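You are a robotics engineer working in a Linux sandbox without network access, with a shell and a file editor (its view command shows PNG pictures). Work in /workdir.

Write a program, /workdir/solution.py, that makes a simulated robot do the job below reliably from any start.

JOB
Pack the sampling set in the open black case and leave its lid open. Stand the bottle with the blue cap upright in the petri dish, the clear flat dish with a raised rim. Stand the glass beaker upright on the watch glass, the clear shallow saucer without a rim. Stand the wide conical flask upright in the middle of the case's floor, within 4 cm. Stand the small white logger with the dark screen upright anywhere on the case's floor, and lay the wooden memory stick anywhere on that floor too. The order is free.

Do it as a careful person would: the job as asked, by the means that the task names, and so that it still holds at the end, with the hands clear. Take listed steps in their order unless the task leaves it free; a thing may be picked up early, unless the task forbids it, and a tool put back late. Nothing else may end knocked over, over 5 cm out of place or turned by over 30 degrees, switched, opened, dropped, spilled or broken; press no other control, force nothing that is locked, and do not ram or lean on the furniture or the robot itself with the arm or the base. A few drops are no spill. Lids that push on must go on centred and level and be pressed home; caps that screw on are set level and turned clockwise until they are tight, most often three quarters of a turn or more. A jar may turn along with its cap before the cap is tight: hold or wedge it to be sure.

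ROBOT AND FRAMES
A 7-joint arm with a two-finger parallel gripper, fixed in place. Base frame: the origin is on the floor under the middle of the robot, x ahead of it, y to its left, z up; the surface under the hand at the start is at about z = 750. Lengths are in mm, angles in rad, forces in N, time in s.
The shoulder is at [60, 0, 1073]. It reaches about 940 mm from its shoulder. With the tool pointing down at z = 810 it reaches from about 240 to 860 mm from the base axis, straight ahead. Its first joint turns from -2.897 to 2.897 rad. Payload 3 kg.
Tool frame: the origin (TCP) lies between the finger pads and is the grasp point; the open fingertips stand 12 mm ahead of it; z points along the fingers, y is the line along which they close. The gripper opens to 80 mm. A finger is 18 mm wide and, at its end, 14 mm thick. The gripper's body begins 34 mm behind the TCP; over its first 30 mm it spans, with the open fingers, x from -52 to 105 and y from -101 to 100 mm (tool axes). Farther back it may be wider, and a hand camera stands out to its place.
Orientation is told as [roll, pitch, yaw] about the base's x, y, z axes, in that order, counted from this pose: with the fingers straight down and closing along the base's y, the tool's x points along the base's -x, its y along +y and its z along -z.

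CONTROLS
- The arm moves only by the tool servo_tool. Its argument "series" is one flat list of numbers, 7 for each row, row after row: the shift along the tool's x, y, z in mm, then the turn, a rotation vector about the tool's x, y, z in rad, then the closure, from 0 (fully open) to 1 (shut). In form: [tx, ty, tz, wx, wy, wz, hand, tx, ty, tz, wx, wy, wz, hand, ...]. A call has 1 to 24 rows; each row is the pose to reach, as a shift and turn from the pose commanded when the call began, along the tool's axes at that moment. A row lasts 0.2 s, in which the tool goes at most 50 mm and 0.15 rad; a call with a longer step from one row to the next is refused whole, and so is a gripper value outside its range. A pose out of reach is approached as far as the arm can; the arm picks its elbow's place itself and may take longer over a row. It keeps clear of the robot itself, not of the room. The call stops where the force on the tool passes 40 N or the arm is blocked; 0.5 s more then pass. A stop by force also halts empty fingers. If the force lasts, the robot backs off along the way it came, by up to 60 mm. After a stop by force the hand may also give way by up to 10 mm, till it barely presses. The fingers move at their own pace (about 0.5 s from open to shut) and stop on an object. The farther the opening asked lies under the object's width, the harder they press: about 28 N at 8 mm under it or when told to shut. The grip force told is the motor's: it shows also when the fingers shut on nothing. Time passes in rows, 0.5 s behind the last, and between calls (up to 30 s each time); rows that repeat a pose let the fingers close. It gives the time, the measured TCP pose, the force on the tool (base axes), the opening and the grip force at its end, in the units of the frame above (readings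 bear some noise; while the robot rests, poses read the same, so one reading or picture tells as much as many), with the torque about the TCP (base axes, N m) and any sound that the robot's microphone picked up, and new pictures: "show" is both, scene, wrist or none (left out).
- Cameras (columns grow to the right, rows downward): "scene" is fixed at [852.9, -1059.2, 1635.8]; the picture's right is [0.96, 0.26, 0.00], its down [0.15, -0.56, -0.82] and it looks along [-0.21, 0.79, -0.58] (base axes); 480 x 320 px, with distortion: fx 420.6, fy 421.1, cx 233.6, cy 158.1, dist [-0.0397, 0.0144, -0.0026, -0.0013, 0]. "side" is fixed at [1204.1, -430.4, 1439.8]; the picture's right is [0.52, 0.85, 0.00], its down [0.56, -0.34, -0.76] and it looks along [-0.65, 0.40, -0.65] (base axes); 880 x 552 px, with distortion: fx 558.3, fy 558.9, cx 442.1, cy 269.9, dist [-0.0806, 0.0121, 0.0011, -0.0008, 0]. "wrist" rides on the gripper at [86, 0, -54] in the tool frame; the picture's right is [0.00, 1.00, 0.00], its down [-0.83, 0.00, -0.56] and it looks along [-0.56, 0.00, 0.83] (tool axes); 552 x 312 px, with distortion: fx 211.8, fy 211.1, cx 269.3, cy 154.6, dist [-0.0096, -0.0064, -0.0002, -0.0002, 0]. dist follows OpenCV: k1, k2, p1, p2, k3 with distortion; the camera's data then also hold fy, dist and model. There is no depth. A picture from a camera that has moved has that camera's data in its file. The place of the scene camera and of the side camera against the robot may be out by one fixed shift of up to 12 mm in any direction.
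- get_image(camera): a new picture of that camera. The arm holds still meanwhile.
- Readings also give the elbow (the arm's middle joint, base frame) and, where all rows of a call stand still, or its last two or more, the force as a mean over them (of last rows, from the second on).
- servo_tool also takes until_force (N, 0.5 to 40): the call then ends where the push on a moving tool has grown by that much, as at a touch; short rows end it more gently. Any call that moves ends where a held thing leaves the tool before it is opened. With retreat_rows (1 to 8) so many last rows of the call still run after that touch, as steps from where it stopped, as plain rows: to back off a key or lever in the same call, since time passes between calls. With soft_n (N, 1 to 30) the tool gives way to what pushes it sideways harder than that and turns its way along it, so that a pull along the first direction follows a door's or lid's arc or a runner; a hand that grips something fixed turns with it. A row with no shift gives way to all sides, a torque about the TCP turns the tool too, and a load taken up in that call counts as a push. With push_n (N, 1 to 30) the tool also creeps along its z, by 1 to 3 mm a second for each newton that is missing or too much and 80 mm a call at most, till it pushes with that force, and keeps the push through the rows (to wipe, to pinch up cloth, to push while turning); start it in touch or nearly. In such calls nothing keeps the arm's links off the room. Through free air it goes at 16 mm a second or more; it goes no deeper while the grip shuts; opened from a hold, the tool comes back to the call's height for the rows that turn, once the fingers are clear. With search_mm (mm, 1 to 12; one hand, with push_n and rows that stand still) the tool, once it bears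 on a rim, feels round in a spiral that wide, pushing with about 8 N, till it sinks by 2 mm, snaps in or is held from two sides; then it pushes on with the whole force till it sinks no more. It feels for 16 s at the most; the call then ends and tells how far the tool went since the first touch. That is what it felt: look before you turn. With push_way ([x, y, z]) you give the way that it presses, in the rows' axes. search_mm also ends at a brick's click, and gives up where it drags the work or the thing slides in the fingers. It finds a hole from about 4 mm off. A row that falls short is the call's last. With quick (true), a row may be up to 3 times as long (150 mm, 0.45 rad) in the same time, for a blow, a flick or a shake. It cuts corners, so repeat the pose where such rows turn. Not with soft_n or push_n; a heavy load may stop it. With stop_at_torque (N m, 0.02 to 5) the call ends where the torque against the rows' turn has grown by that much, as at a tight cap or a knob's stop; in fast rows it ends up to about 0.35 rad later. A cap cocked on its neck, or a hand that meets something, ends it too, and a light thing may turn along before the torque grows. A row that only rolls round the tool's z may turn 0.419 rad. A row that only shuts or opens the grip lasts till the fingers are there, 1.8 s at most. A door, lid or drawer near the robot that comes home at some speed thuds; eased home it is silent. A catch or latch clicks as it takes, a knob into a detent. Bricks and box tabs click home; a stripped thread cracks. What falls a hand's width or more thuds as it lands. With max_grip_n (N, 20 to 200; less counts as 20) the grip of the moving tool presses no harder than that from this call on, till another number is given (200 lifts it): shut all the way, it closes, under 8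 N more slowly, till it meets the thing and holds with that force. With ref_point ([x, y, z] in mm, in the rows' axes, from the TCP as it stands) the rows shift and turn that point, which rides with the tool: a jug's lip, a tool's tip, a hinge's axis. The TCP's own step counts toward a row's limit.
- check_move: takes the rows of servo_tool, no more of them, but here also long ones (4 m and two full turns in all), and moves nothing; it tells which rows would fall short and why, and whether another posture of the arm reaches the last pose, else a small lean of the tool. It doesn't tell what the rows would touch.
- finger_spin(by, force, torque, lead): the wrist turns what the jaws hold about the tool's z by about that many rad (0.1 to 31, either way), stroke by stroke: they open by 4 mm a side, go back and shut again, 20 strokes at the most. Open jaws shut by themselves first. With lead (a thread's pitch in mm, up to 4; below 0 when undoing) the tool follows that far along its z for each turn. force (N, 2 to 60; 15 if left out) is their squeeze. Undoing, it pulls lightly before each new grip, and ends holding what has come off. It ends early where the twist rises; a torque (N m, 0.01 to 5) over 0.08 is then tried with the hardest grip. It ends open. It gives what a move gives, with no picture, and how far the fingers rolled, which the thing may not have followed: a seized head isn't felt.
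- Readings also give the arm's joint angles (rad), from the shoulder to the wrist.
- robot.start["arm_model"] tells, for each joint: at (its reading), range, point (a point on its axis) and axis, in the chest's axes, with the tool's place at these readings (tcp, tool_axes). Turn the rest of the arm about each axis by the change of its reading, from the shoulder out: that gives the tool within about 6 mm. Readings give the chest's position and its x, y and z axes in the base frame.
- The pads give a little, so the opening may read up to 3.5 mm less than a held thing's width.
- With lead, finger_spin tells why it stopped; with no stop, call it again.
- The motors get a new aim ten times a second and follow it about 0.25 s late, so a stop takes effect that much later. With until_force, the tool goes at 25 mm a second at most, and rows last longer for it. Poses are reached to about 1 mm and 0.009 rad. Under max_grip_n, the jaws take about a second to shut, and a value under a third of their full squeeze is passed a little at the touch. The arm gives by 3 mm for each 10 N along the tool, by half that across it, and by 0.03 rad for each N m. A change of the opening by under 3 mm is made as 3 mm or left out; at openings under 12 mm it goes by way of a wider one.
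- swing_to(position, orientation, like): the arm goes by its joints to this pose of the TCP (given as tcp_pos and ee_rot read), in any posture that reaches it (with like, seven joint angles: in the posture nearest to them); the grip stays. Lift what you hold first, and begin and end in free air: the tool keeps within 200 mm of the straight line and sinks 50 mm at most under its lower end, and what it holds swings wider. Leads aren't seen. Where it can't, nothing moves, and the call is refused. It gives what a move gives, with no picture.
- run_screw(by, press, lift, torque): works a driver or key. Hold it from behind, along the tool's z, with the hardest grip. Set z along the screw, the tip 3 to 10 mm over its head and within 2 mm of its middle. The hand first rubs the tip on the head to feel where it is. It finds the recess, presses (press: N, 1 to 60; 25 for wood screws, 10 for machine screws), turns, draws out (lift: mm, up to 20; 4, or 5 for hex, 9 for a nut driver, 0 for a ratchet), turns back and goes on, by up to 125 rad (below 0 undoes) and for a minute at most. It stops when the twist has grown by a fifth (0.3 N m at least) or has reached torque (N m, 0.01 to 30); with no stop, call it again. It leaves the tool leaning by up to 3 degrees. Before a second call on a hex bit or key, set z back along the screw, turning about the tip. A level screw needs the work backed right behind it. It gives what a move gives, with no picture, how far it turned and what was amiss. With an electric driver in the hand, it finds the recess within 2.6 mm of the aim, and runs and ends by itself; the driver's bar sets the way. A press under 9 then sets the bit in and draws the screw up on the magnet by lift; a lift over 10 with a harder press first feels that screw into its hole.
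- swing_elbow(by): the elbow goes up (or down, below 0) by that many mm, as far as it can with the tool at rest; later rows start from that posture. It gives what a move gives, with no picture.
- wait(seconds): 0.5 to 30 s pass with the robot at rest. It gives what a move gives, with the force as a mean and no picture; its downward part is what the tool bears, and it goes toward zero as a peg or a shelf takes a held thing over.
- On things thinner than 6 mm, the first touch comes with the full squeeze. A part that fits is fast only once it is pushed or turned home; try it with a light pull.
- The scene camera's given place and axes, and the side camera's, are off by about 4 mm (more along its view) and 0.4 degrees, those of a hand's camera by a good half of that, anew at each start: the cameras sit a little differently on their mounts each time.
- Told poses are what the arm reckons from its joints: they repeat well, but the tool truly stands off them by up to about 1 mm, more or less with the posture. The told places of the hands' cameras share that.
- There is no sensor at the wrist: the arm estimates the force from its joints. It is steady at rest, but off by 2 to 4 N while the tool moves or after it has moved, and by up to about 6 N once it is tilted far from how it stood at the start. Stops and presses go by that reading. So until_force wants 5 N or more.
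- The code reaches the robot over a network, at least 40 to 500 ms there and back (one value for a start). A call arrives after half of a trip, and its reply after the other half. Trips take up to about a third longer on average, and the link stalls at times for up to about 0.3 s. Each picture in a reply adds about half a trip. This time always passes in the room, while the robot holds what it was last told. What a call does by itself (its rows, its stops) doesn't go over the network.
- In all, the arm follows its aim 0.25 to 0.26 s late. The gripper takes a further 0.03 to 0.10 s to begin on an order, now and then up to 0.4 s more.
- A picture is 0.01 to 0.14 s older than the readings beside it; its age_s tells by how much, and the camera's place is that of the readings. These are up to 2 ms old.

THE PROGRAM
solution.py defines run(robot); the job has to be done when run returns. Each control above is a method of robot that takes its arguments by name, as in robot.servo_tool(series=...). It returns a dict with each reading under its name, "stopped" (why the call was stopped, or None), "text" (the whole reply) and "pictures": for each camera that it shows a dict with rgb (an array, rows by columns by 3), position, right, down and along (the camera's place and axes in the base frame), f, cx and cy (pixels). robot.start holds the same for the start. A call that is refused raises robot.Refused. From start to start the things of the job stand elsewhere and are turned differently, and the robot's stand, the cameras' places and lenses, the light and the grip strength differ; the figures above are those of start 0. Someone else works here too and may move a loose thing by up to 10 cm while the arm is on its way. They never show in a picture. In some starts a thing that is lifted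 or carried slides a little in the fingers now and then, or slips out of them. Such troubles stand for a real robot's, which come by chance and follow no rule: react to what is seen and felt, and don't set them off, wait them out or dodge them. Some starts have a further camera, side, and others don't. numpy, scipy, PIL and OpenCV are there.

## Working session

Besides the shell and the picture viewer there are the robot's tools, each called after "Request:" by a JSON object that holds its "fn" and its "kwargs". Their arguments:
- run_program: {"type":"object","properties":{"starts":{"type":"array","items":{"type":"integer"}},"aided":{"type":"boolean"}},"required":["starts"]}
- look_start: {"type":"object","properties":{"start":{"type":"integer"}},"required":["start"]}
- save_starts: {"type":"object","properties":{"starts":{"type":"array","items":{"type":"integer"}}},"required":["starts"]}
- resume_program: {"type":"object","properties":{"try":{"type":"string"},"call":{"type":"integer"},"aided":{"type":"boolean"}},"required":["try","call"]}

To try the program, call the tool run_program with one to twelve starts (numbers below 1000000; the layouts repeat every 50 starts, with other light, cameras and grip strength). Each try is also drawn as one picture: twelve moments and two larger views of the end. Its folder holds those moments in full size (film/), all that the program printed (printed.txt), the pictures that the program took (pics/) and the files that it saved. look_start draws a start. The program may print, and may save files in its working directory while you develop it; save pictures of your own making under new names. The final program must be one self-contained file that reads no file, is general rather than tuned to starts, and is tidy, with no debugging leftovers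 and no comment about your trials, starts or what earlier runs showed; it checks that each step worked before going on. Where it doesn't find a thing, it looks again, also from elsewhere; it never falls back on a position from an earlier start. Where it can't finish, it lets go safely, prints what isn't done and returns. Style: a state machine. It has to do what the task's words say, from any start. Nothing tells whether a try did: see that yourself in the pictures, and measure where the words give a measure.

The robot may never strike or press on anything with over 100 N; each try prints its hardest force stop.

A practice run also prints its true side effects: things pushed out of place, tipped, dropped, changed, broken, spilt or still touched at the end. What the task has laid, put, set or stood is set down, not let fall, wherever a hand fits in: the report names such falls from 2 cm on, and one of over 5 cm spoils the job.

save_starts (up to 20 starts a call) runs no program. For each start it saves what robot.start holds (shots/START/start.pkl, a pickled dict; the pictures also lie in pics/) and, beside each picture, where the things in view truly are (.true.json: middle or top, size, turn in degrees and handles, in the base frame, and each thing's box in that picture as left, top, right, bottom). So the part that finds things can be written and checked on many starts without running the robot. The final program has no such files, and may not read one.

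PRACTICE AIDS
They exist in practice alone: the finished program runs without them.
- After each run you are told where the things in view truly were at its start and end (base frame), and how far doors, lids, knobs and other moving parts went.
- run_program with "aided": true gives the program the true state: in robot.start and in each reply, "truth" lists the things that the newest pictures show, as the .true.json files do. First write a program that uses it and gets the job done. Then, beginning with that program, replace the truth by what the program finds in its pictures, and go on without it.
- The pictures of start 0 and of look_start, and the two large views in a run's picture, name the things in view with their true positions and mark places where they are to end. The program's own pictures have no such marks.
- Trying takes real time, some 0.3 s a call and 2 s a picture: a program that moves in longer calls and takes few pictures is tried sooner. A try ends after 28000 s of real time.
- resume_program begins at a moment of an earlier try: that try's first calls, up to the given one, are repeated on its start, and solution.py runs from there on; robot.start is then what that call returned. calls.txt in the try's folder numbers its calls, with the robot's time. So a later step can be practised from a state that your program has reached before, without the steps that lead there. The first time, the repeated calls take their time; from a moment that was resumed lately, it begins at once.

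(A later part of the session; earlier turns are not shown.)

Request:
{"fn": "run_program", "kwargs": {"starts": [412,413,414,415,416,417,418,419,420,421,422,423], "aided": false}}

```text
start 412: the program ran to its end; ended at 300 s after 174 calls; force stops 0; side effects: none; picture: runs/034_start412/film.png
truly, at the start (base frame, mm): wooden memory stick middle [394.0, 724.0, 851.0], turned -74.0 degrees; tool case top [624.0, 295.0, 754.0], turned 175.0 degrees; room logger middle [619.0, 717.0, 884.0], turned 15.0 degrees; water bottle middle [387.0, 137.0, 818.0], turned 115.0 degrees; petri dish middle [707.0, 219.0, 761.0], turned -95.0 degrees; lab beaker middle [316.0, 330.0, 797.0], turned -131.0 degrees; watch glass middle [528.0, 235.0, 759.0], turned -95.0 degrees; conical flask middle [418.0, -94.0, 822.0], turned -60.0 degrees; cap middle [387.0, 137.0, 879.0], turned 115.0 degrees; alt key middle [284.0, 523.0, 771.0], slid to -0.0 (shut 0.0, open 3.0); space key middle [355.0, 524.0, 771.0], slid to -0.0 (shut 0.0, open 3.0); fn key middle [260.0, 522.0, 771.0], slid to -0.0 (shut 0.0, open 3.0); letter c key middle [314.0, 542.0, 771.0], slid to -0.0 (shut 0.0, open 3.0); ctrl key middle [236.0, 522.0, 771.0], slid to -0.0 (shut 0.0, open 3.0); letter v key middle [333.0, 543.0, 771.0], slid to -0.0 (shut 0.0, open 3.0); letter x key middle [295.0, 542.0, 771.0], slid to -0.0 (shut 0.0, open 3.0)
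truly, at the end (base frame, mm): wooden memory stick middle [548.0, 351.0, 759.0], turned 131.0 degrees; tool case top [624.0, 298.0, 754.0], turned 175.0 degrees; room logger middle [534.0, 383.0, 792.0], turned 40.0 degrees; water bottle middle [708.0, 223.0, 826.0], turned 36.0 degrees; petri dish middle [708.0, 223.0, 761.0], turned -94.0 degrees; lab beaker middle [530.0, 236.0, 811.0], turned 145.0 degrees; watch glass middle [529.0, 237.0, 759.0], turned -95.0 degrees; conical flask middle [595.0, 299.0, 826.0], turned 40.0 degrees; logger key middle [534.0, 383.0, 831.0], slid to -0.0 (shut 0.0, open 2.0); black box lid middle [683.0, 335.0, 796.0], turned -90.0 degrees; cap middle [708.0, 223.0, 886.0], turned 36.0 degrees; pad zero key middle [600.0, 530.0, 771.0], slid to -0.0 (shut 0.0, open 3.0); right key middle [564.0, 529.0, 771.0], slid to -0.0 (shut 0.0, open 3.0); small black box middle [682.0, 333.0, 784.0], turned -90.0 degrees; pad dot key middle [628.0, 531.0, 771.0], slid to -0.0 (shut 0.0, open 3.0); down key middle [545.0, 529.0, 771.0], slid to -0.0 (shut 0.0, open 3.0)
truly, parts that move: alt key slides from 0 (shut) to 3 (open) mm: -0 at the start, -0 to -0 on the way, -0 at the end; space key slides from 0 (shut) to 3 (open) mm: -0 at the start, -0 to -0 on the way, -0 at the end; fn key slides from 0 (shut) to 3 (open) mm: -0 at the start, -0 to -0 on the way, -0 at the end; letter c key slides from 0 (shut) to 3 (open) mm: -0 at the start, -0 to -0 on the way, -0 at the end; ctrl key slides from 0 (shut) to 3 (open) mm: -0 at the start, -0 to -0 on the way, -0 at the end; letter v key slides from 0 (shut) to 3 (open) mm: -0 at the start, -0 to -0 on the way, -0 at the end; letter x key slides from 0 (shut) to 3 (open) mm: -0 at the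 start, -0 to -0 on the way, -0 at the end; tool case lid turns from 0 (shut) to 100 (open) degrees: 100 at the start, 100 to 100 on the way, 100 at the end
The logger slid in the fingers; taking it anew.
All five things are packed.

start 413: the program ran to its end; ended at 242 s after 129 calls; force stops 0; side effects: none; picture: runs/034_start413/film.png
truly, at the start (base frame, mm): wooden memory stick middle [449.0, 728.0, 851.0], turned 13.0 degrees; tool case top [650.0, 220.0, 754.0], turned -90.0 degrees; room logger middle [695.0, 660.0, 884.0], turned -139.0 degrees; water bottle middle [368.0, 128.0, 818.0], turned -28.0 degrees; petri dish middle [718.0, 310.0, 761.0], turned 0.0 degrees; lab beaker middle [412.0, 293.0, 797.0], turned -106.0 degrees; watch glass middle [718.0, 130.0, 759.0], turned 0.0 degrees; conical flask middle [595.0, -80.0, 822.0], turned -37.0 degrees; cap middle [368.0, 128.0, 879.0], turned -28.0 degrees; tool case lid middle [788.0, 220.0, 933.0], turned to 100.0 degrees (shut 0.0, open 100.0); tool case middle [650.0, 220.0, 770.0], turned -90.0 degrees
truly, at the end (base frame, mm): wooden memory stick middle [588.0, 298.0, 759.0], turned 44.0 degrees; tool case top [649.0, 220.0, 754.0], turned -90.0 degrees; room logger middle [603.0, 139.0, 792.0], turned 105.0 degrees; water bottle middle [717.0, 310.0, 826.0], turned 137.0 degrees; petri dish middle [718.0, 310.0, 761.0], turned 0.0 degrees; lab beaker middle [720.0, 128.0, 811.0], turned 134.0 degrees; watch glass middle [718.0, 130.0, 759.0], turned 0.0 degrees; conical flask middle [652.0, 220.0, 826.0], turned 23.0 degrees; logger key middle [603.0, 139.0, 831.0], slid to -0.0 (shut 0.0, open 2.0); cap middle [717.0, 310.0, 886.0], turned 137.0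 degrees; tool case lid middle [788.0, 220.0, 933.0], turned to 100.0 degrees (shut 0.0, open 100.0); tool case middle [649.0, 220.0, 770.0], turned -90.0 degrees; 10 mm spanner middle [790.0, 274.0, 842.0], turned 92.0 degrees; small black box middle [802.0, 268.0, 792.0], turned -90.0 degrees; black box lid middle [814.0, 268.0, 793.0], turned -90.0 degrees; second ctrl key middle [548.0, 478.0, 771.0], slid to -0.0 (shut 0.0, open 3.0)
truly, parts that move: tool case lid turns from 0 (shut) to 100 (open) degrees: 100 at the start, 100 to 100 on the way, 100 at the end; space key slides from 0 (shut) to 3 (open) mm: -0 at the start, -0 to -0 on the way, -0 at the end; second alt key slides from 0 (shut) to 3 (open) mm: -0 at the start, -0 to -0 on the way, -0 at the end; sys key slides from 0 (shut) to 3 (open) mm: -0 at the start, -0 to -0 on the way, -0 at the end; alt key slides from 0 (shut) to 3 (open) mm: -0 at the start, -0 to -0 on the way, -0 at the end; menu key slides from 0 (shut) to 3 (open) mm: -0 at the start, -0 to -0 on the way, -0 at the end; logger key slides from 0 (shut) to 2 (open) mm: -0 at the start, -0 to -0 on the way, -0 at the end; prt key slides from 0 (shut) to 3 (open) mm: -0 at the start, -0 to -0 on the way, -0 at the end
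All five things are packed.

start 414: the program ran to its end; ended at 224 s after 134 calls; force stops 0; side effects: none; picture: runs/034_start414/film.png
truly, at the start (base frame, mm): wooden memory stick middle [451.0, 664.0, 851.0], turned -43.0 degrees; tool case top [693.0, 81.0, 754.0], turned -60.0 degrees; room logger middle [663.0, 660.0, 884.0], turned -95.0 degrees; water bottle middle [382.0, 129.0, 818.0], turned -28.0 degrees; petri dish middle [706.0, 193.0, 761.0], turned 30.0 degrees; lab beaker middle [446.0, 262.0, 797.0], turned 155.0 degrees; watch glass middle [797.0, 38.0, 759.0], turned 30.0 degrees; conical flask middle [389.0, 6.0, 822.0], turned 9.0 degrees; cap middle [382.0, 129.0, 879.0], turned -28.0 degrees
truly, at the end (base frame, mm): wooden memory stick middle [694.0, -13.0, 759.0], turned -90.0 degrees; tool case top [693.0, 81.0, 754.0], turned -60.0 degrees; room logger middle [598.0, 116.0, 792.0], turned -45.0 degrees; water bottle middle [705.0, 192.0, 826.0], turned 154.0 degrees; petri dish middle [706.0, 193.0, 761.0], turned 30.0 degrees; lab beaker middle [795.0, 37.0, 811.0], turned 0.0 degrees; watch glass middle [797.0, 38.0, 759.0], turned 30.0 degrees; conical flask middle [692.0, 80.0, 826.0], turned -65.0 degrees; logger key middle [598.0, 116.0, 831.0], slid to -0.0 (shut 0.0, open 2.0); cap middle [705.0, 192.0, 886.0], turned 154.0 degrees; tool case lid middle [812.0, 151.0, 933.0], turned to 100.0 degrees (shut 0.0, open 100.0); tool case middle [693.0, 81.0, 770.0], turned -60.0 degrees; 10 mm spanner middle [778.0, 211.0, 832.0], turned 119.0 degrees; small black box middle [797.0, 271.0, 792.0], turned -86.0 degrees; black box lid middle [813.0, 272.0, 794.0], turned -86.0 degrees;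 vial cap middle [900.0, 204.0, 782.0], turned 0.0 degrees
truly, parts that move: space key slides from 0 (shut) to 3 (open) mm: -0 at the start, -0 to -0 on the way, -0 at the end; second alt key slides from 0 (shut) to 3 (open) mm: -0 at the start, -0 to -0 on the way, -0 at the end; alt key slides from 0 (shut) to 3 (open) mm: -0 at the start, -0 to -0 on the way, -0 at the end; tool case lid turns from 0 (shut) to 100 (open) degrees: 100 at the start, 100 to 100 on the way, 100 at the end; sys key slides from 0 (shut) to 3 (open) mm: -0 at the start, -0 to -0 on the way, -0 at the end; letter n key slides from 0 (shut) to 3 (open) mm: -0 at the start, -0 to -0 on the way, -0 at the end; letter m key slides from 0 (shut) to 3 (open) mm: -0 at the start, -0 to -0 on the way, -0 at the end; fn key slides from 0 (shut) to 3 (open) mm: -0 at the start, -0 to -0 on the way, -0 at the end
All five things are packed.

start 415: the program ran to its end; ended at 254 s after 139 calls; force stops 0; side effects: none; picture: runs/034_start415/film.png
truly, at the start (base frame, mm): wooden memory stick middle [862.0, 131.0, 851.0], turned -50.0 degrees; tool case top [612.0, -275.0, 754.0], turned -179.0 degrees; room logger middle [969.0, 17.0, 884.0], turned 126.0 degrees; water bottle middle [376.0, -109.0, 818.0], turned -2.0 degrees; petri dish middle [704.0, -342.0, 761.0], turned -89.0 degrees; lab beaker middle [478.0, 40.0, 797.0], turned -127.0 degrees; watch glass middle [524.0, -345.0, 759.0], turned -89.0 degrees; conical flask middle [345.0, -373.0, 822.0], turned 34.0 degrees; tool case lid middle [615.0, -414.0, 933.0], turned to 100.0 degrees (shut 0.0, open 100.0); cap middle [376.0, -109.0, 879.0], turned -2.0 degrees; tool case middle [612.0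, -275.0, 770.0], turned -179.0 degrees
truly, at the end (base frame, mm): wooden memory stick middle [692.0, -226.0, 759.0], turned 16.0 degrees; tool case top [612.0, -275.0, 754.0], turned -179.0 degrees; room logger middle [516.0, -230.0, 792.0], turned -89.0 degrees; water bottle middle [705.0, -341.0, 826.0], turned 149.0 degrees; petri dish middle [704.0, -342.0, 761.0], turned -89.0 degrees; lab beaker middle [523.0, -347.0, 811.0], turned 46.0 degrees; watch glass middle [524.0, -345.0, 759.0], turned -89.0 degrees; conical flask middle [610.0, -270.0, 826.0], turned 35.0 degrees; cap middle [705.0, -341.0, 886.0], turned 149.0 degrees; logger key middle [516.0, -230.0, 831.0], slid to -0.0 (shut 0.0, open 2.0); tool case lid middle [615.0, -414.0, 933.0], turned to 100.0 degrees (shut 0.0, open 100.0); tool case middle [612.0, -275.0, 770.0], turned -179.0 degrees; right key middle [773.0, -24.0, 771.0], slid to -0.0 (shut 0.0, open 3.0); down key middle [759.0, -11.0, 771.0], slid to -0.0 (shut 0.0, open 3.0); pad zero key middle [799.0, -49.0, 771.0], slid to -0.0 (shut 0.0, open 3.0); left key middle [745.0, 2.0, 771.0], slid to -0.0 (shut 0.0, open 3.0)
truly, parts that move: tool case lid turns from 0 (shut) to 100 (open) degrees: 100 at the start, 100 to 100 on the way, 100 at the end; space key slides from 0 (shut) to 3 (open) mm: -0 at the start, -0 to -0 on the way, -0 at the end; second alt key slides from 0 (shut) to 3 (open) mm: -0 at the start, -0 to -0 on the way, -0 at the end; sys key slides from 0 (shut) to 3 (open) mm: -0 at the start, -0 to -0 on the way, -0 at the end; menu key slides from 0 (shut) to 3 (open) mm: -0 at the start, -0 to -0 on the way, -0 at the end; letter m key slides from 0 (shut) to 3 (open) mm: -0 at the start, -0 to -0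 on the way, -0 at the end; pad zero key slides from 0 (shut) to 3 (open) mm: -0 at the start, -0 to -0 on the way, -0 at the end; logger key slides from 0 (shut) to 2 (open) mm: -0 at the start, -0 to -0 on the way, -0 at the end
All five things are packed.

start 416: the program ran to its end; ended at 233 s after 144 calls; force stops 0; side effects: none; picture: runs/034_start416/film.png
truly, at the start (base frame, mm): wooden memory stick middle [785.0, 152.0, 851.0], turned -96.0 degrees; tool case top [567.0, -220.0, 754.0], turned -41.0 degrees; room logger middle [899.0, 62.0, 884.0], turned -135.0 degrees; water bottle middle [273.0, -235.0, 818.0], turned -147.0 degrees; petri dish middle [544.0, -110.0, 761.0], turned 49.0 degrees; lab beaker middle [464.0, 6.0, 797.0], turned -92.0 degrees; watch glass middle [680.0, -228.0, 759.0], turned 49.0 degrees; conical flask middle [386.0, -484.0, 822.0], turned 12.0 degrees; cap middle [273.0, -235.0, 879.0], turned -147.0 degrees; tool case lid middle [658.0, -116.0, 933.0], turned to 100.0 degrees (shut 0.0, open 100.0); alt key middle [535.0, 134.0, 771.0], slid to -0.0 (shut 0.0, open 3.0); fn key middle [518.0, 150.0, 771.0], slid to -0.0 (shut 0.0, open 3.0); ctrl key middle [501.0, 166.0, 771.0], slid to -0.0 (shut 0.0, open 3.0); space key middle [587.0, 84.0, 771.0], slid to -0.0 (shut 0.0, open 3.0); letter x key middle [557.0, 139.0, 771.0], slid to -0.0 (shut 0.0, open 3.0); letter z key middle [543.0, 152.0, 771.0], slid to -0.0 (shut 0.0, open 3.0)
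truly, at the end (base frame, mm): wooden memory stick middle [584.0, -299.0, 759.0], turned 94.0 degrees; tool case top [567.0, -220.0, 754.0], turned -41.0 degrees; room logger middle [476.0, -204.0, 792.0], turned -86.0 degrees; water bottle middle [543.0, -111.0, 826.0], turned 142.0 degrees; petri dish middle [544.0, -110.0, 761.0], turned 49.0 degrees; lab beaker middle [679.0, -228.0, 811.0], turned -12.0 degrees; watch glass middle [680.0, -228.0, 759.0], turned 49.0 degrees; conical flask middle [568.0, -220.0, 826.0], turned 61.0 degrees; logger key middle [476.0, -204.0, 831.0], slid to -0.0 (shut 0.0, open 2.0); cap middle [543.0, -111.0, 886.0], turned 142.0 degrees; tool case lid middle [658.0, -116.0, 933.0], turned to 100.0 degrees (shut 0.0, open 100.0); tool case middle [567.0, -220.0, 770.0], turned -41.0 degrees; small black box middle [703.0, -323.0, 796.0], turned -132.0 degrees; black box lid middle [711.0, -330.0, 802.0], turned -132.0 degrees; 10 mm spanner middle [633.0, -67.0, 753.0], turned 148.0 degrees; vial cap middle [745.0, -456.0, 782.0], turned -45.0 degrees
truly, parts that move: tool case lid turns from 0 (shut) to 100 (open) degrees: 100 at the start, 100 to 100 on the way, 100 at the end; alt key slides from 0 (shut) to 3 (open) mm: -0 at the start, -0 to -0 on the way, -0 at the end; fn key slides from 0 (shut) to 3 (open) mm: -0 at the start, -0 to -0 on the way, -0 at the end; ctrl key slides from 0 (shut) to 3 (open) mm: -0 at the start, -0 to -0 on the way, -0 at the end; space key slides from 0 (shut) to 3 (open) mm: -0 at the start, -0 to -0 on the way, -0 at the end; letter x key slides from 0 (shut) to 3 (open) mm: -0 at the start, -0 to -0 on the way, -0 at the end; letter z key slides from 0 (shut) to 3 (open) mm: -0 at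 the start, -0 to -0 on the way, -0 at the end; second alt key slides from 0 (shut) to 3 (open) mm: -0 at the start, -0 to -0 on the way, -0 at the end
All five things are packed.

start 417: the program ran to its end; ended at 998 s after 566 calls; force stops 0; side effects: beaker tipped; beaker was dropped, not set down; picture: runs/034_start417/film.png
truly, at the start (base frame, mm): wooden memory stick middle [413.0, 623.0, 851.0], turned -128.0 degrees; tool case top [641.0, 150.0, 754.0], turned 91.0 degrees; room logger middle [664.0, 620.0, 884.0], turned -174.0 degrees; water bottle middle [414.0, 76.0, 818.0], turned 29.0 degrees; petri dish middle [575.0, 58.0, 761.0], turned -179.0 degrees; lab beaker middle [350.0, 250.0, 797.0], turned -162.0 degrees; watch glass middle [571.0, 238.0, 759.0], turned -179.0 degrees; conical flask middle [490.0, -211.0, 822.0], turned -141.0 degrees; tool case lid middle [503.0, 147.0, 933.0], turned to 100.0 degrees (shut 0.0, open 100.0); cap middle [414.0, 76.0, 879.0], turned 29.0 degrees; 10 mm spanner middle [483.0, 95.0, 753.0], turned -79.0 degrees; tool case middle [641.0, 150.0, 770.0], turned 91.0 degrees; black box lid middle [687.0, 215.0, 789.0], turned -87.0 degrees; small black box middle [688.0, 216.0, 777.0], turned -87.0 degrees; space key middle [355.0, 424.0, 771.0], slid to -0.0 (shut 0.0, open 3.0); second alt key middle [426.0, 426.0, 771.0], slid to -0.0 (shut 0.0, open 3.0)
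truly, at the end (base frame, mm): wooden memory stick middle [693.0, 69.0, 759.0], turned -149.0 degrees; tool case top [641.0, 150.0, 754.0], turned 91.0 degrees; room logger middle [660.0, 54.0, 792.0], turned -59.0 degrees; water bottle middle [578.0, 57.0, 826.0], turned -134.0 degrees; petri dish middle [575.0, 58.0, 761.0], turned -179.0 degrees; lab beaker middle [8.0, 366.0, 33.0], turned 152.0 degrees; watch glass middle [571.0, 238.0, 759.0], turned -179.0 degrees; conical flask middle [617.0, 151.0, 826.0], turned -105.0 degrees; ins key middle [524.0, 504.0, 771.0], slid to -0.0 (shut 0.0, open 3.0); backspace key middle [489.0, 503.0, 771.0], slid to -0.0 (shut 0.0, open 3.0); del key middle [524.0, 485.0, 771.0], slid to -0.0 (shut 0.0, open 3.0); prt key middle [523.0, 534.0, 771.0], slid to -0.0 (shut 0.0, open 3.0); function twelve key middle [498.0, 534.0, 771.0], slid to -0.0 (shut 0.0, open 3.0); home key middle [543.0, 505.0, 771.0], slid to -0.0 (shut 0.0, open 3.0); enter key middle [497.0, 475.0, 771.0], slid to -0.0 (shut 0.0, open 3.0); end key middle [543.0, 486.0, 771.0], slid to -0.0 (shut 0.0, open 3.0)
truly, parts that move: tool case lid turns from 0 (shut) to 100 (open) degrees: 100 at the start, 100 to 100 on the way, 100 at the end; space key slides from 0 (shut) to 3 (open) mm: -0 at the start, -0 to -0 on the way, -0 at the end; second alt key slides from 0 (shut) to 3 (open) mm: -0 at the start, -0 to -0 on the way, -0 at the end; chromatograph standby key slides from 0 (shut) to 2 (open) mm: -0 at the start, -0 to -0 on the way, -0 at the end; chromatograph cool key slides from 0 (shut) to 2 (open) mm: -0 at the start, -0 to -0 on the way, -0 at the end; sys key slides from 0 (shut) to 3 (open) mm: -0 at the start, -0 to -0 on the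 way, -0 at the end; letter m key slides from 0 (shut) to 3 (open) mm: -0 at the start, -0 to -0 on the way, -0 at the end; letter n key slides from 0 (shut) to 3 (open) mm: -0 at the start, -0 to -0 on the way, -0 at the end
The logger slid in the fingers; taking it anew.
The beaker slipped out of the hand; looking for it.
Not done: beaker

start 418: the program ran to its end; ended at 389 s after 217 calls; force stops 0; side effects: none; picture: runs/034_start418/film.png
truly, at the start (base frame, mm): wooden memory stick middle [407.0, 619.0, 851.0], turned -177.0 degrees; tool case top [648.0, 205.0, 754.0], turned 1.0 degrees; room logger middle [663.0, 672.0, 884.0], turned -12.0 degrees; water bottle middle [399.0, 34.0, 818.0], turned 3.0 degrees; petri dish middle [556.0, 271.0, 761.0], turned 91.0 degrees; lab beaker middle [379.0, 207.0, 797.0], turned 62.0 degrees; watch glass middle [740.0, 274.0, 760.0], turned 87.0 degrees; conical flask middle [559.0, -189.0, 822.0], turned -132.0 degrees; cap middle [399.0, 34.0, 879.0], turned 3.0 degrees; tool case lid middle [644.0, 343.0, 933.0], turned to 100.0 degrees (shut 0.0, open 100.0); tool case middle [648.0, 205.0, 770.0], turned 1.0 degrees
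truly, at the end (base frame, mm): wooden memory stick middle [586.0, 142.0, 759.0], turned 62.0 degrees; room logger middle [667.0, 128.0, 792.0], turned -28.0 degrees; water bottle middle [557.0, 268.0, 826.0], turned -56.0 degrees; petri dish middle [556.0, 271.0, 761.0], turned 92.0 degrees; lab beaker middle [747.0, 283.0, 811.0], turned -148.0 degrees; watch glass middle [745.0, 285.0, 760.0], turned 112.0 degrees; conical flask middle [650.0, 214.0, 826.0], turned -86.0 degrees; logger key middle [667.0, 128.0, 831.0], slid to -0.0 (shut 0.0, open 2.0); cap middle [557.0, 268.0, 886.0], turned -56.0 degrees; tool case lid middle [644.0, 345.0, 933.0], turned to 100.0 degrees (shut 0.0, open 100.0); small black box middle [754.0, 168.0, 796.0], turned -88.0 degrees; black box lid middle [770.0, 169.0, 798.0], turned -88.0 degrees; tool case middle [648.0, 206.0, 770.0], turned 2.0 degrees; vial cap middle [850.0, 154.0, 782.0], turned 0.0 degrees; vial cap middle [850.0, 197.0, 782.0], turned 0.0 degrees; sample vial middle [850.0, 154.0, 768.0], turned 0.0 degrees
truly, parts that move: tool case lid turns from 0 (shut) to 100 (open) degrees: 100 at the start, 100 to 100 on the way, 100 at the end; space key slides from 0 (shut) to 3 (open) mm: -0 at the start, -0 to -0 on the way, -0 at the end; second alt key slides from 0 (shut) to 3 (open) mm: -0 at the start, -0 to -0 on the way, -0 at the end; sys key slides from 0 (shut) to 3 (open) mm: -0 at the start, -0 to -0 on the way, -0 at the end; menu key slides from 0 (shut) to 3 (open) mm: -0 at the start, -0 to -0 on the way, -0 at the end; alt key slides from 0 (shut) to 3 (open) mm: -0 at the start, -0 to -0 on the way, -0 at the end; pad zero key slides from 0 (shut) to 3 (open) mm: -0 at the start, -0 to -0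 on the way, -0 at the end; letter n key slides from 0 (shut) to 3 (open) mm: -0 at the start, -0 to -0 on the way, -0 at the end
The beaker slipped out of the hand; looking for it.
All five things are packed.

start 419: the program ran to its end; ended at 255 s after 135 calls; force stops 0; side effects: none; picture: runs/034_start419/film.png
truly, at the start (base frame, mm): wooden memory stick middle [802.0, 209.0, 851.0], turned -23.0 degrees; tool case top [547.0, -379.0, 754.0], turned 45.0 degrees; room logger middle [962.0, 54.0, 884.0], turned 142.0 degrees; water bottle middle [445.0, -78.0, 818.0], turned 136.0 degrees; petri dish middle [436.0, -395.0, 761.0], turned 135.0 degrees; lab beaker middle [542.0, -41.0, 797.0], turned -34.0 degrees; watch glass middle [563.0, -267.0, 759.0], turned 135.0 degrees; conical flask middle [305.0, -462.0, 822.0], turned 60.0 degrees; cap middle [445.0, -78.0, 879.0], turned 136.0 degrees; tool case lid middle [449.0, -282.0, 933.0], turned to 100.0 degrees (shut 0.0, open 100.0); 10 mm spanner middle [398.0, -304.0, 753.0], turned -125.0 degrees; alt key middle [570.0, 169.0, 771.0], slid to -0.0 (shut 0.0, open 3.0)
truly, at the end (base frame, mm): wooden memory stick middle [536.0, -481.0, 759.0], turned -30.0 degrees; tool case top [547.0, -379.0, 754.0], turned 45.0 degrees; room logger middle [637.0, -358.0, 792.0], turned -120.0 degrees; water bottle middle [437.0, -397.0, 826.0], turned 61.0 degrees; petri dish middle [436.0, -395.0, 761.0], turned 135.0 degrees; lab beaker middle [564.0, -267.0, 811.0], turned -105.0 degrees; watch glass middle [563.0, -267.0, 759.0], turned 135.0 degrees; conical flask middle [548.0, -380.0, 826.0], turned 90.0 degrees; logger key middle [637.0, -358.0, 831.0], slid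 to -0.0 (shut 0.0, open 2.0); cap middle [437.0, -397.0, 886.0], turned 61.0 degrees; tool case lid middle [449.0, -281.0, 933.0], turned to 100.0 degrees (shut 0.0, open 100.0); tool case middle [547.0, -379.0, 770.0], turned 45.0 degrees; black box lid middle [775.0, -309.0, 815.0], turned -136.0 degrees; vial cap middle [780.0, -421.0, 782.0], turned -45.0 degrees; small black box middle [763.0, -295.0, 813.0], turned -138.0 degrees; sample vial middle [780.0, -421.0, 768.0], turned -45.0 degrees
truly, parts that move: tool case lid turns from 0 (shut) to 100 (open) degrees: 100 at the start, 100 to 100 on the way, 100 at the end; alt key slides from 0 (shut) to 3 (open) mm: -0 at the start, -0 to -0 on the way, -0 at the end; space key slides from 0 (shut) to 3 (open) mm: -0 at the start, -0 to -0 on the way, -0 at the end; second alt key slides from 0 (shut) to 3 (open) mm: -0 at the start, -0 to -0 on the way, -0 at the end; fn key slides from 0 (shut) to 3 (open) mm: -0 at the start, -0 to -0 on the way, -0 at the end; letter b key slides from 0 (shut) to 3 (open) mm: -0 at the start, -0 to -0 on the way, -0 at the end; letter v key slides from 0 (shut) to 3 (open) mm: -0 at the start, -0 to -0 on the way, -0 at the end; logger key slides from 0 (shut) to 2 (open) mm: -0 at the start, -0 to -0 on the way, -0 at the end
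All five things are packed.

start 420: the program ran to its end; ended at 510 s after 278 calls; force stops 0; side effects: none; picture: runs/034_start420/film.png
truly, at the start (base frame, mm): wooden memory stick middle [341.0, 678.0, 851.0], turned -154.0 degrees; tool case top [602.0, 214.0, 754.0], turned -177.0 degrees; room logger middle [608.0, 689.0, 884.0], turned 15.0 degrees; water bottle middle [280.0, 186.0, 818.0], turned -75.0 degrees; petri dish middle [695.0, 151.0, 761.0], turned -87.0 degrees; lab beaker middle [323.0, 294.0, 797.0], turned -157.0 degrees; watch glass middle [516.0, 141.0, 759.0], turned -87.0 degrees; conical flask middle [461.0, -111.0, 822.0], turned -156.0 degrees; cap middle [280.0, 186.0, 879.0], turned -75.0 degrees; ctrl key middle [186.0, 472.0, 771.0], slid to -0.0 (shut 0.0, open 3.0); fn key middle [210.0, 472.0, 771.0], slid to -0.0 (shut 0.0, open 3.0); shift key middle [186.0, 491.0, 771.0], slid to -0.0 (shut 0.0, open 3.0); backslash key middle [207.0, 491.0, 771.0], slid to -0.0 (shut 0.0, open 3.0); alt key middle [234.0, 473.0, 771.0], slid to -0.0 (shut 0.0, open 3.0); letter z key middle [226.0, 492.0, 771.0], slid to -0.0 (shut 0.0, open 3.0); caps key middle [190.0, 510.0, 771.0], slid to -0.0 (shut 0.0, open 3.0)
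truly, at the end (base frame, mm): wooden memory stick middle [533.0, 290.0, 759.0], turned 124.0 degrees; tool case top [602.0, 214.0, 754.0], turned -177.0 degrees; room logger middle [490.0, 223.0, 792.0], turned -87.0 degrees; water bottle middle [697.0, 150.0, 826.0], turned -11.0 degrees; petri dish middle [695.0, 149.0, 761.0], turned -86.0 degrees; lab beaker middle [516.0, 142.0, 811.0], turned -88.0 degrees; watch glass middle [516.0, 141.0, 759.0], turned -87.0 degrees; conical flask middle [570.0, 223.0, 826.0], turned -78.0 degrees; lot tag middle [470.0, 762.0, 856.0], turned -12.0 degrees; white memory stick middle [375.0, 718.0, 850.0], turned 20.0 degrees; monitor middle [490.0, 825.0, 946.0], turned 0.0 degrees; monitor screen middle [486.0, 837.0, 1110.0], turned to -0.1 degrees (shut 0.0, open 14.0); tag string middle [485.0, 850.0, 860.0]; desktop computer middle [477.0, 778.0, 798.0], turned 1.0 degrees; function twelve key middle [448.0, 584.0, 771.0], slid to -0.0 (shut 0.0, open 3.0); prt key middle [473.0, 584.0, 771.0], slid to -0.0 (shut 0.0, open 3.0)
truly, parts that move: ctrl key slides from 0 (shut) to 3 (open) mm: -0 at the start, -0 to -0 on the way, -0 at the end; fn key slides from 0 (shut) to 3 (open) mm: -0 at the start, -0 to -0 on the way, -0 at the end; shift key slides from 0 (shut) to 3 (open) mm: -0 at the start, -0 to -0 on the way, -0 at the end; backslash key slides from 0 (shut) to 3 (open) mm: -0 at the start, -0 to -0 on the way, -0 at the end; alt key slides from 0 (shut) to 3 (open) mm: -0 at the start, -0 to -0 on the way, -0 at the end; letter z key slides from 0 (shut) to 3 (open) mm: -0 at the start, -0 to -0 on the way, -0 at the end; caps key slides from 0 (shut) to 3 (open) mm: -0 at the start, -0 to -0 on the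 way, -0 at the end; second alt key slides from 0 (shut) to 3 (open) mm: -0 at the start, -0 to -0 on the way, -0 at the end
Not done: beaker

start 421: the program ran to its end; ended at 297 s after 177 calls; force stops 0; side effects: none; picture: runs/034_start421/film.png
truly, at the start (base frame, mm): wooden memory stick middle [749.0, 275.0, 851.0], turned 162.0 degrees; tool case top [589.0, -255.0, 754.0], turned 138.0 degrees; room logger middle [912.0, 106.0, 884.0], turned 35.0 degrees; water bottle middle [367.0, -144.0, 818.0], turned 64.0 degrees; petri dish middle [611.0, -366.0, 761.0], turned -132.0 degrees; lab beaker middle [478.0, -31.0, 797.0], turned 35.0 degrees; watch glass middle [477.0, -246.0, 759.0], turned -132.0 degrees; conical flask middle [339.0, -349.0, 822.0], turned -134.0 degrees; tool case lid middle [497.0, -358.0, 933.0], turned to 100.0 degrees (shut 0.0, open 100.0); cap middle [367.0, -144.0, 879.0], turned 64.0 degrees; 10 mm spanner middle [522.0, -407.0, 753.0], turned -35.0 degrees; tool case middle [589.0, -255.0, 770.0], turned 138.0 degrees; small black box middle [700.0, -279.0, 815.0], turned -134.0 degrees; black box lid middle [714.0, -293.0, 817.0], turned -134.0 degrees
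truly, at the end (base frame, mm): wooden memory stick middle [586.0, -166.0, 759.0], turned 78.0 degrees; room logger middle [528.0, -179.0, 792.0], turned 138.0 degrees; water bottle middle [613.0, -364.0, 826.0], turned 36.0 degrees; petri dish middle [611.0, -366.0, 761.0], turned -132.0 degrees; lab beaker middle [478.0, -248.0, 811.0], turned 108.0 degrees; watch glass middle [477.0, -246.0, 759.0], turned -132.0 degrees; conical flask middle [590.0, -256.0, 826.0], turned 34.0 degrees; logger key middle [528.0, -179.0, 831.0], slid to -0.0 (shut 0.0, open 2.0); small black box middle [700.0, -279.0, 815.0], turned -134.0 degrees; cap middle [613.0, -364.0, 886.0], turned 36.0 degrees; black box lid middle [714.0, -293.0, 817.0], turned -134.0 degrees; tool case lid middle [497.0, -358.0, 933.0], turned to 100.0 degrees (shut 0.0, open 100.0); tool case middle [589.0, -255.0, 770.0], turned 138.0 degrees; pad zero key middle [763.0, -14.0, 771.0], slid to -0.0 (shut 0.0, open 3.0); pad dot key middle [784.0, -34.0, 771.0], slid to -0.0 (shut 0.0, open 3.0); right key middle [737.0, 11.0, 771.0], slid to -0.0 (shut 0.0, open 3.0)
truly, parts that move: tool case lid turns from 0 (shut) to 100 (open) degrees: 100 at the start, 100 to 100 on the way, 100 at the end; second alt key slides from 0 (shut) to 3 (open) mm: -0 at the start, -0 to -0 on the way, -0 at the end; sys key slides from 0 (shut) to 3 (open) mm: -0 at the start, -0 to -0 on the way, -0 at the end; space key slides from 0 (shut) to 3 (open) mm: -0 at the start, -0 to -0 on the way, -0 at the end; menu key slides from 0 (shut) to 3 (open) mm: -0 at the start, -0 to -0 on the way, -0 at the end; comma key slides from 0 (shut) to 3 (open) mm: -0 at the start, -0 to -0 on the way, -0 at the end; letter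 m key slides from 0 (shut) to 3 (open) mm: -0 at the start, -0 to -0 on the way, -0 at the end; dot key slides from 0 (shut) to 3 (open) mm: -0 at the start, -0 to -0 on the way, -0 at the end
The logger slid in the fingers; taking it anew.
The flask slipped out of the hand; looking for it.
All five things are packed.

start 422: the program ran to its end; ended at 230 s after 133 calls; force stops 0; side effects: none; picture: runs/034_start422/film.png
truly, at the start (base frame, mm): wooden memory stick middle [443.0, 564.0, 851.0], turned 137.0 degrees; tool case top [705.0, 63.0, 754.0], turned 168.0 degrees; room logger middle [713.0, 622.0, 884.0], turned -12.0 degrees; water bottle middle [475.0, -6.0, 818.0], turned -51.0 degrees; petri dish middle [778.0, -23.0, 761.0], turned -102.0 degrees; lab beaker middle [362.0, 204.0, 797.0], turned 152.0 degrees; watch glass middle [603.0, 16.0, 759.0], turned -102.0 degrees; conical flask middle [371.0, -131.0, 822.0], turned -28.0 degrees; tool case lid middle [676.0, -72.0, 933.0], turned to 100.0 degrees (shut 0.0, open 100.0); cap middle [475.0, -6.0, 879.0], turned -51.0 degrees; 10 mm spanner middle [721.0, -103.0, 753.0], turned -5.0 degrees
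truly, at the end (base frame, mm): wooden memory stick middle [658.0, 138.0, 759.0], turned 107.0 degrees; tool case top [705.0, 64.0, 754.0], turned 168.0 degrees; room logger middle [601.0, 102.0, 792.0], turned 77.0 degrees; water bottle middle [779.0, -24.0, 826.0], turned -94.0 degrees; petri dish middle [778.0, -22.0, 761.0], turned -102.0 degrees; lab beaker middle [603.0, 18.0, 811.0], turned -116.0 degrees; watch glass middle [602.0, 17.0, 759.0], turned -102.0 degrees; conical flask middle [707.0, 63.0, 826.0], turned 94.0 degrees; small black box middle [782.0, 132.0, 821.0], turned -86.0 degrees; logger key middle [601.0, 102.0, 831.0], slid to -0.0 (shut 0.0, open 2.0); black box lid middle [798.0, 132.0, 823.0], turned -86.0 degrees; cap middle [779.0, -24.0, 886.0], turned -94.0 degrees; tool case lid middle [675.0, -71.0, 933.0], turned to 100.0 degrees (shut 0.0, open 100.0); tool case middle [705.0, 64.0, 770.0], turned 168.0 degrees; vial cap middle [900.0, 147.0, 782.0], turned 0.0 degrees; vial cap middle [900.0, 104.0, 782.0], turned 0.0 degrees
truly, parts that move: tool case lid turns from 0 (shut) to 100 (open) degrees: 100 at the start, 100 to 100 on the way, 100 at the end; space key slides from 0 (shut) to 3 (open) mm: -0 at the start, -0 to -0 on the way, -0 at the end; second alt key slides from 0 (shut) to 3 (open) mm: -0 at the start, -0 to -0 on the way, -0 at the end; sys key slides from 0 (shut) to 3 (open) mm: -0 at the start, -0 to -0 on the way, -0 at the end; menu key slides from 0 (shut) to 3 (open) mm: -0 at the start, -0 to -0 on the way, -0 at the end; alt key slides from 0 (shut) to 3 (open) mm: -0 at the start, -0 to -0 on the way, -0 at the end; logger key slides from 0 (shut) to 2 (open) mm: -0 at the start, -0 to -0 on the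 way, -0 at the end; monitor screen turns from 0 (shut) to 14 (open) degrees: -0 at the start, -0.1 to -0 on the way, -0.1 at the end
All five things are packed.

start 423: the program ran to its end; ended at 220 s after 135 calls; force stops 0; side effects: none; picture: runs/034_start423/film.png
truly, at the start (base frame, mm): wooden memory stick middle [346.0, 650.0, 851.0], turned 137.0 degrees; tool case top [550.0, 220.0, 754.0], turned -90.0 degrees; room logger middle [613.0, 722.0, 884.0], turned -12.0 degrees; water bottle middle [299.0, 219.0, 818.0], turned 58.0 degrees; petri dish middle [618.0, 310.0, 761.0], turned 0.0 degrees; lab beaker middle [257.0, 324.0, 797.0], turned -13.0 degrees; watch glass middle [618.0, 130.0, 759.0], turned 0.0 degrees; conical flask middle [401.0, -44.0, 822.0], turned -89.0 degrees; chromatograph standby key middle [-58.0, 393.0, 1163.0], slid to -0.0 (shut 0.0, open 2.0); chromatograph cool key middle [-84.0, 393.0, 1163.0], slid to -0.0 (shut 0.0, open 2.0); cap middle [299.0, 219.0, 879.0], turned 58.0 degrees; chromatograph plus key middle [-72.0, 393.0, 974.0], slid to -0.0 (shut 0.0, open 2.0); chromatograph stop key middle [-108.0, 393.0, 1163.0], slid to -0.0 (shut 0.0, open 2.0); fn key middle [210.0, 472.0, 771.0], slid to -0.0 (shut 0.0, open 3.0); alt key middle [234.0, 473.0, 771.0], slid to -0.0 (shut 0.0, open 3.0); ctrl key middle [186.0, 472.0, 771.0], slid to -0.0 (shut 0.0, open 3.0)
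truly, at the end (base frame, mm): wooden memory stick middle [504.0, 300.0, 759.0], turned 120.0 degrees; tool case top [550.0, 220.0, 754.0], turned -90.0 degrees; room logger middle [519.0, 123.0, 792.0], turned -1.0 degrees; water bottle middle [618.0, 309.0, 826.0], turned -137.0 degrees; petri dish middle [618.0, 310.0, 761.0], turned 0.0 degrees; lab beaker middle [620.0, 130.0, 811.0], turned -164.0 degrees; watch glass middle [618.0, 130.0, 759.0], turned 0.0 degrees; conical flask middle [544.0, 217.0, 826.0], turned -59.0 degrees; cap middle [618.0, 309.0, 886.0], turned -137.0 degrees; logger key middle [519.0, 123.0, 831.0], slid to -0.0 (shut 0.0, open 2.0); tool case lid middle [688.0, 220.0, 933.0], turned to 100.0 degrees (shut 0.0, open 100.0); tool case middle [550.0, 220.0, 770.0], turned -90.0 degrees; 10 mm spanner middle [690.0, 274.0, 842.0], turned 92.0 degrees; small black box middle [702.0, 268.0, 792.0], turned -90.0 degrees; second ctrl key middle [448.0, 478.0, 771.0], slid to -0.0 (shut 0.0, open 3.0); left key middle [476.0, 478.0, 771.0], slid to -0.0 (shut 0.0, open 3.0)
truly, parts that move: chromatograph standby key slides from 0 (shut) to 2 (open) mm: -0 at the start, -0 to -0 on the way, -0 at the end; chromatograph cool key slides from 0 (shut) to 2 (open) mm: -0 at the start, -0 to -0 on the way, -0 at the end; chromatograph plus key slides from 0 (shut) to 2 (open) mm: -0 at the start, -0 to -0 on the way, -0 at the end; chromatograph stop key slides from 0 (shut) to 2 (open) mm: -0 at the start, -0 to -0 on the way, -0 at the end; fn key slides from 0 (shut) to 3 (open) mm: -0 at the start, -0 to -0 on the way, -0 at the end; alt key slides from 0 (shut) to 3 (open) mm: -0 at the start, -0 to -0 on the way, -0 at the end; ctrl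 key slides from 0 (shut) to 3 (open) mm: -0 at the start, -0 to -0 on the way, -0 at the end; tool case lid turns from 0 (shut) to 100 (open) degrees: 100 at the start, 100 to 100 on the way, 100 at the end
All five things are packed.
```

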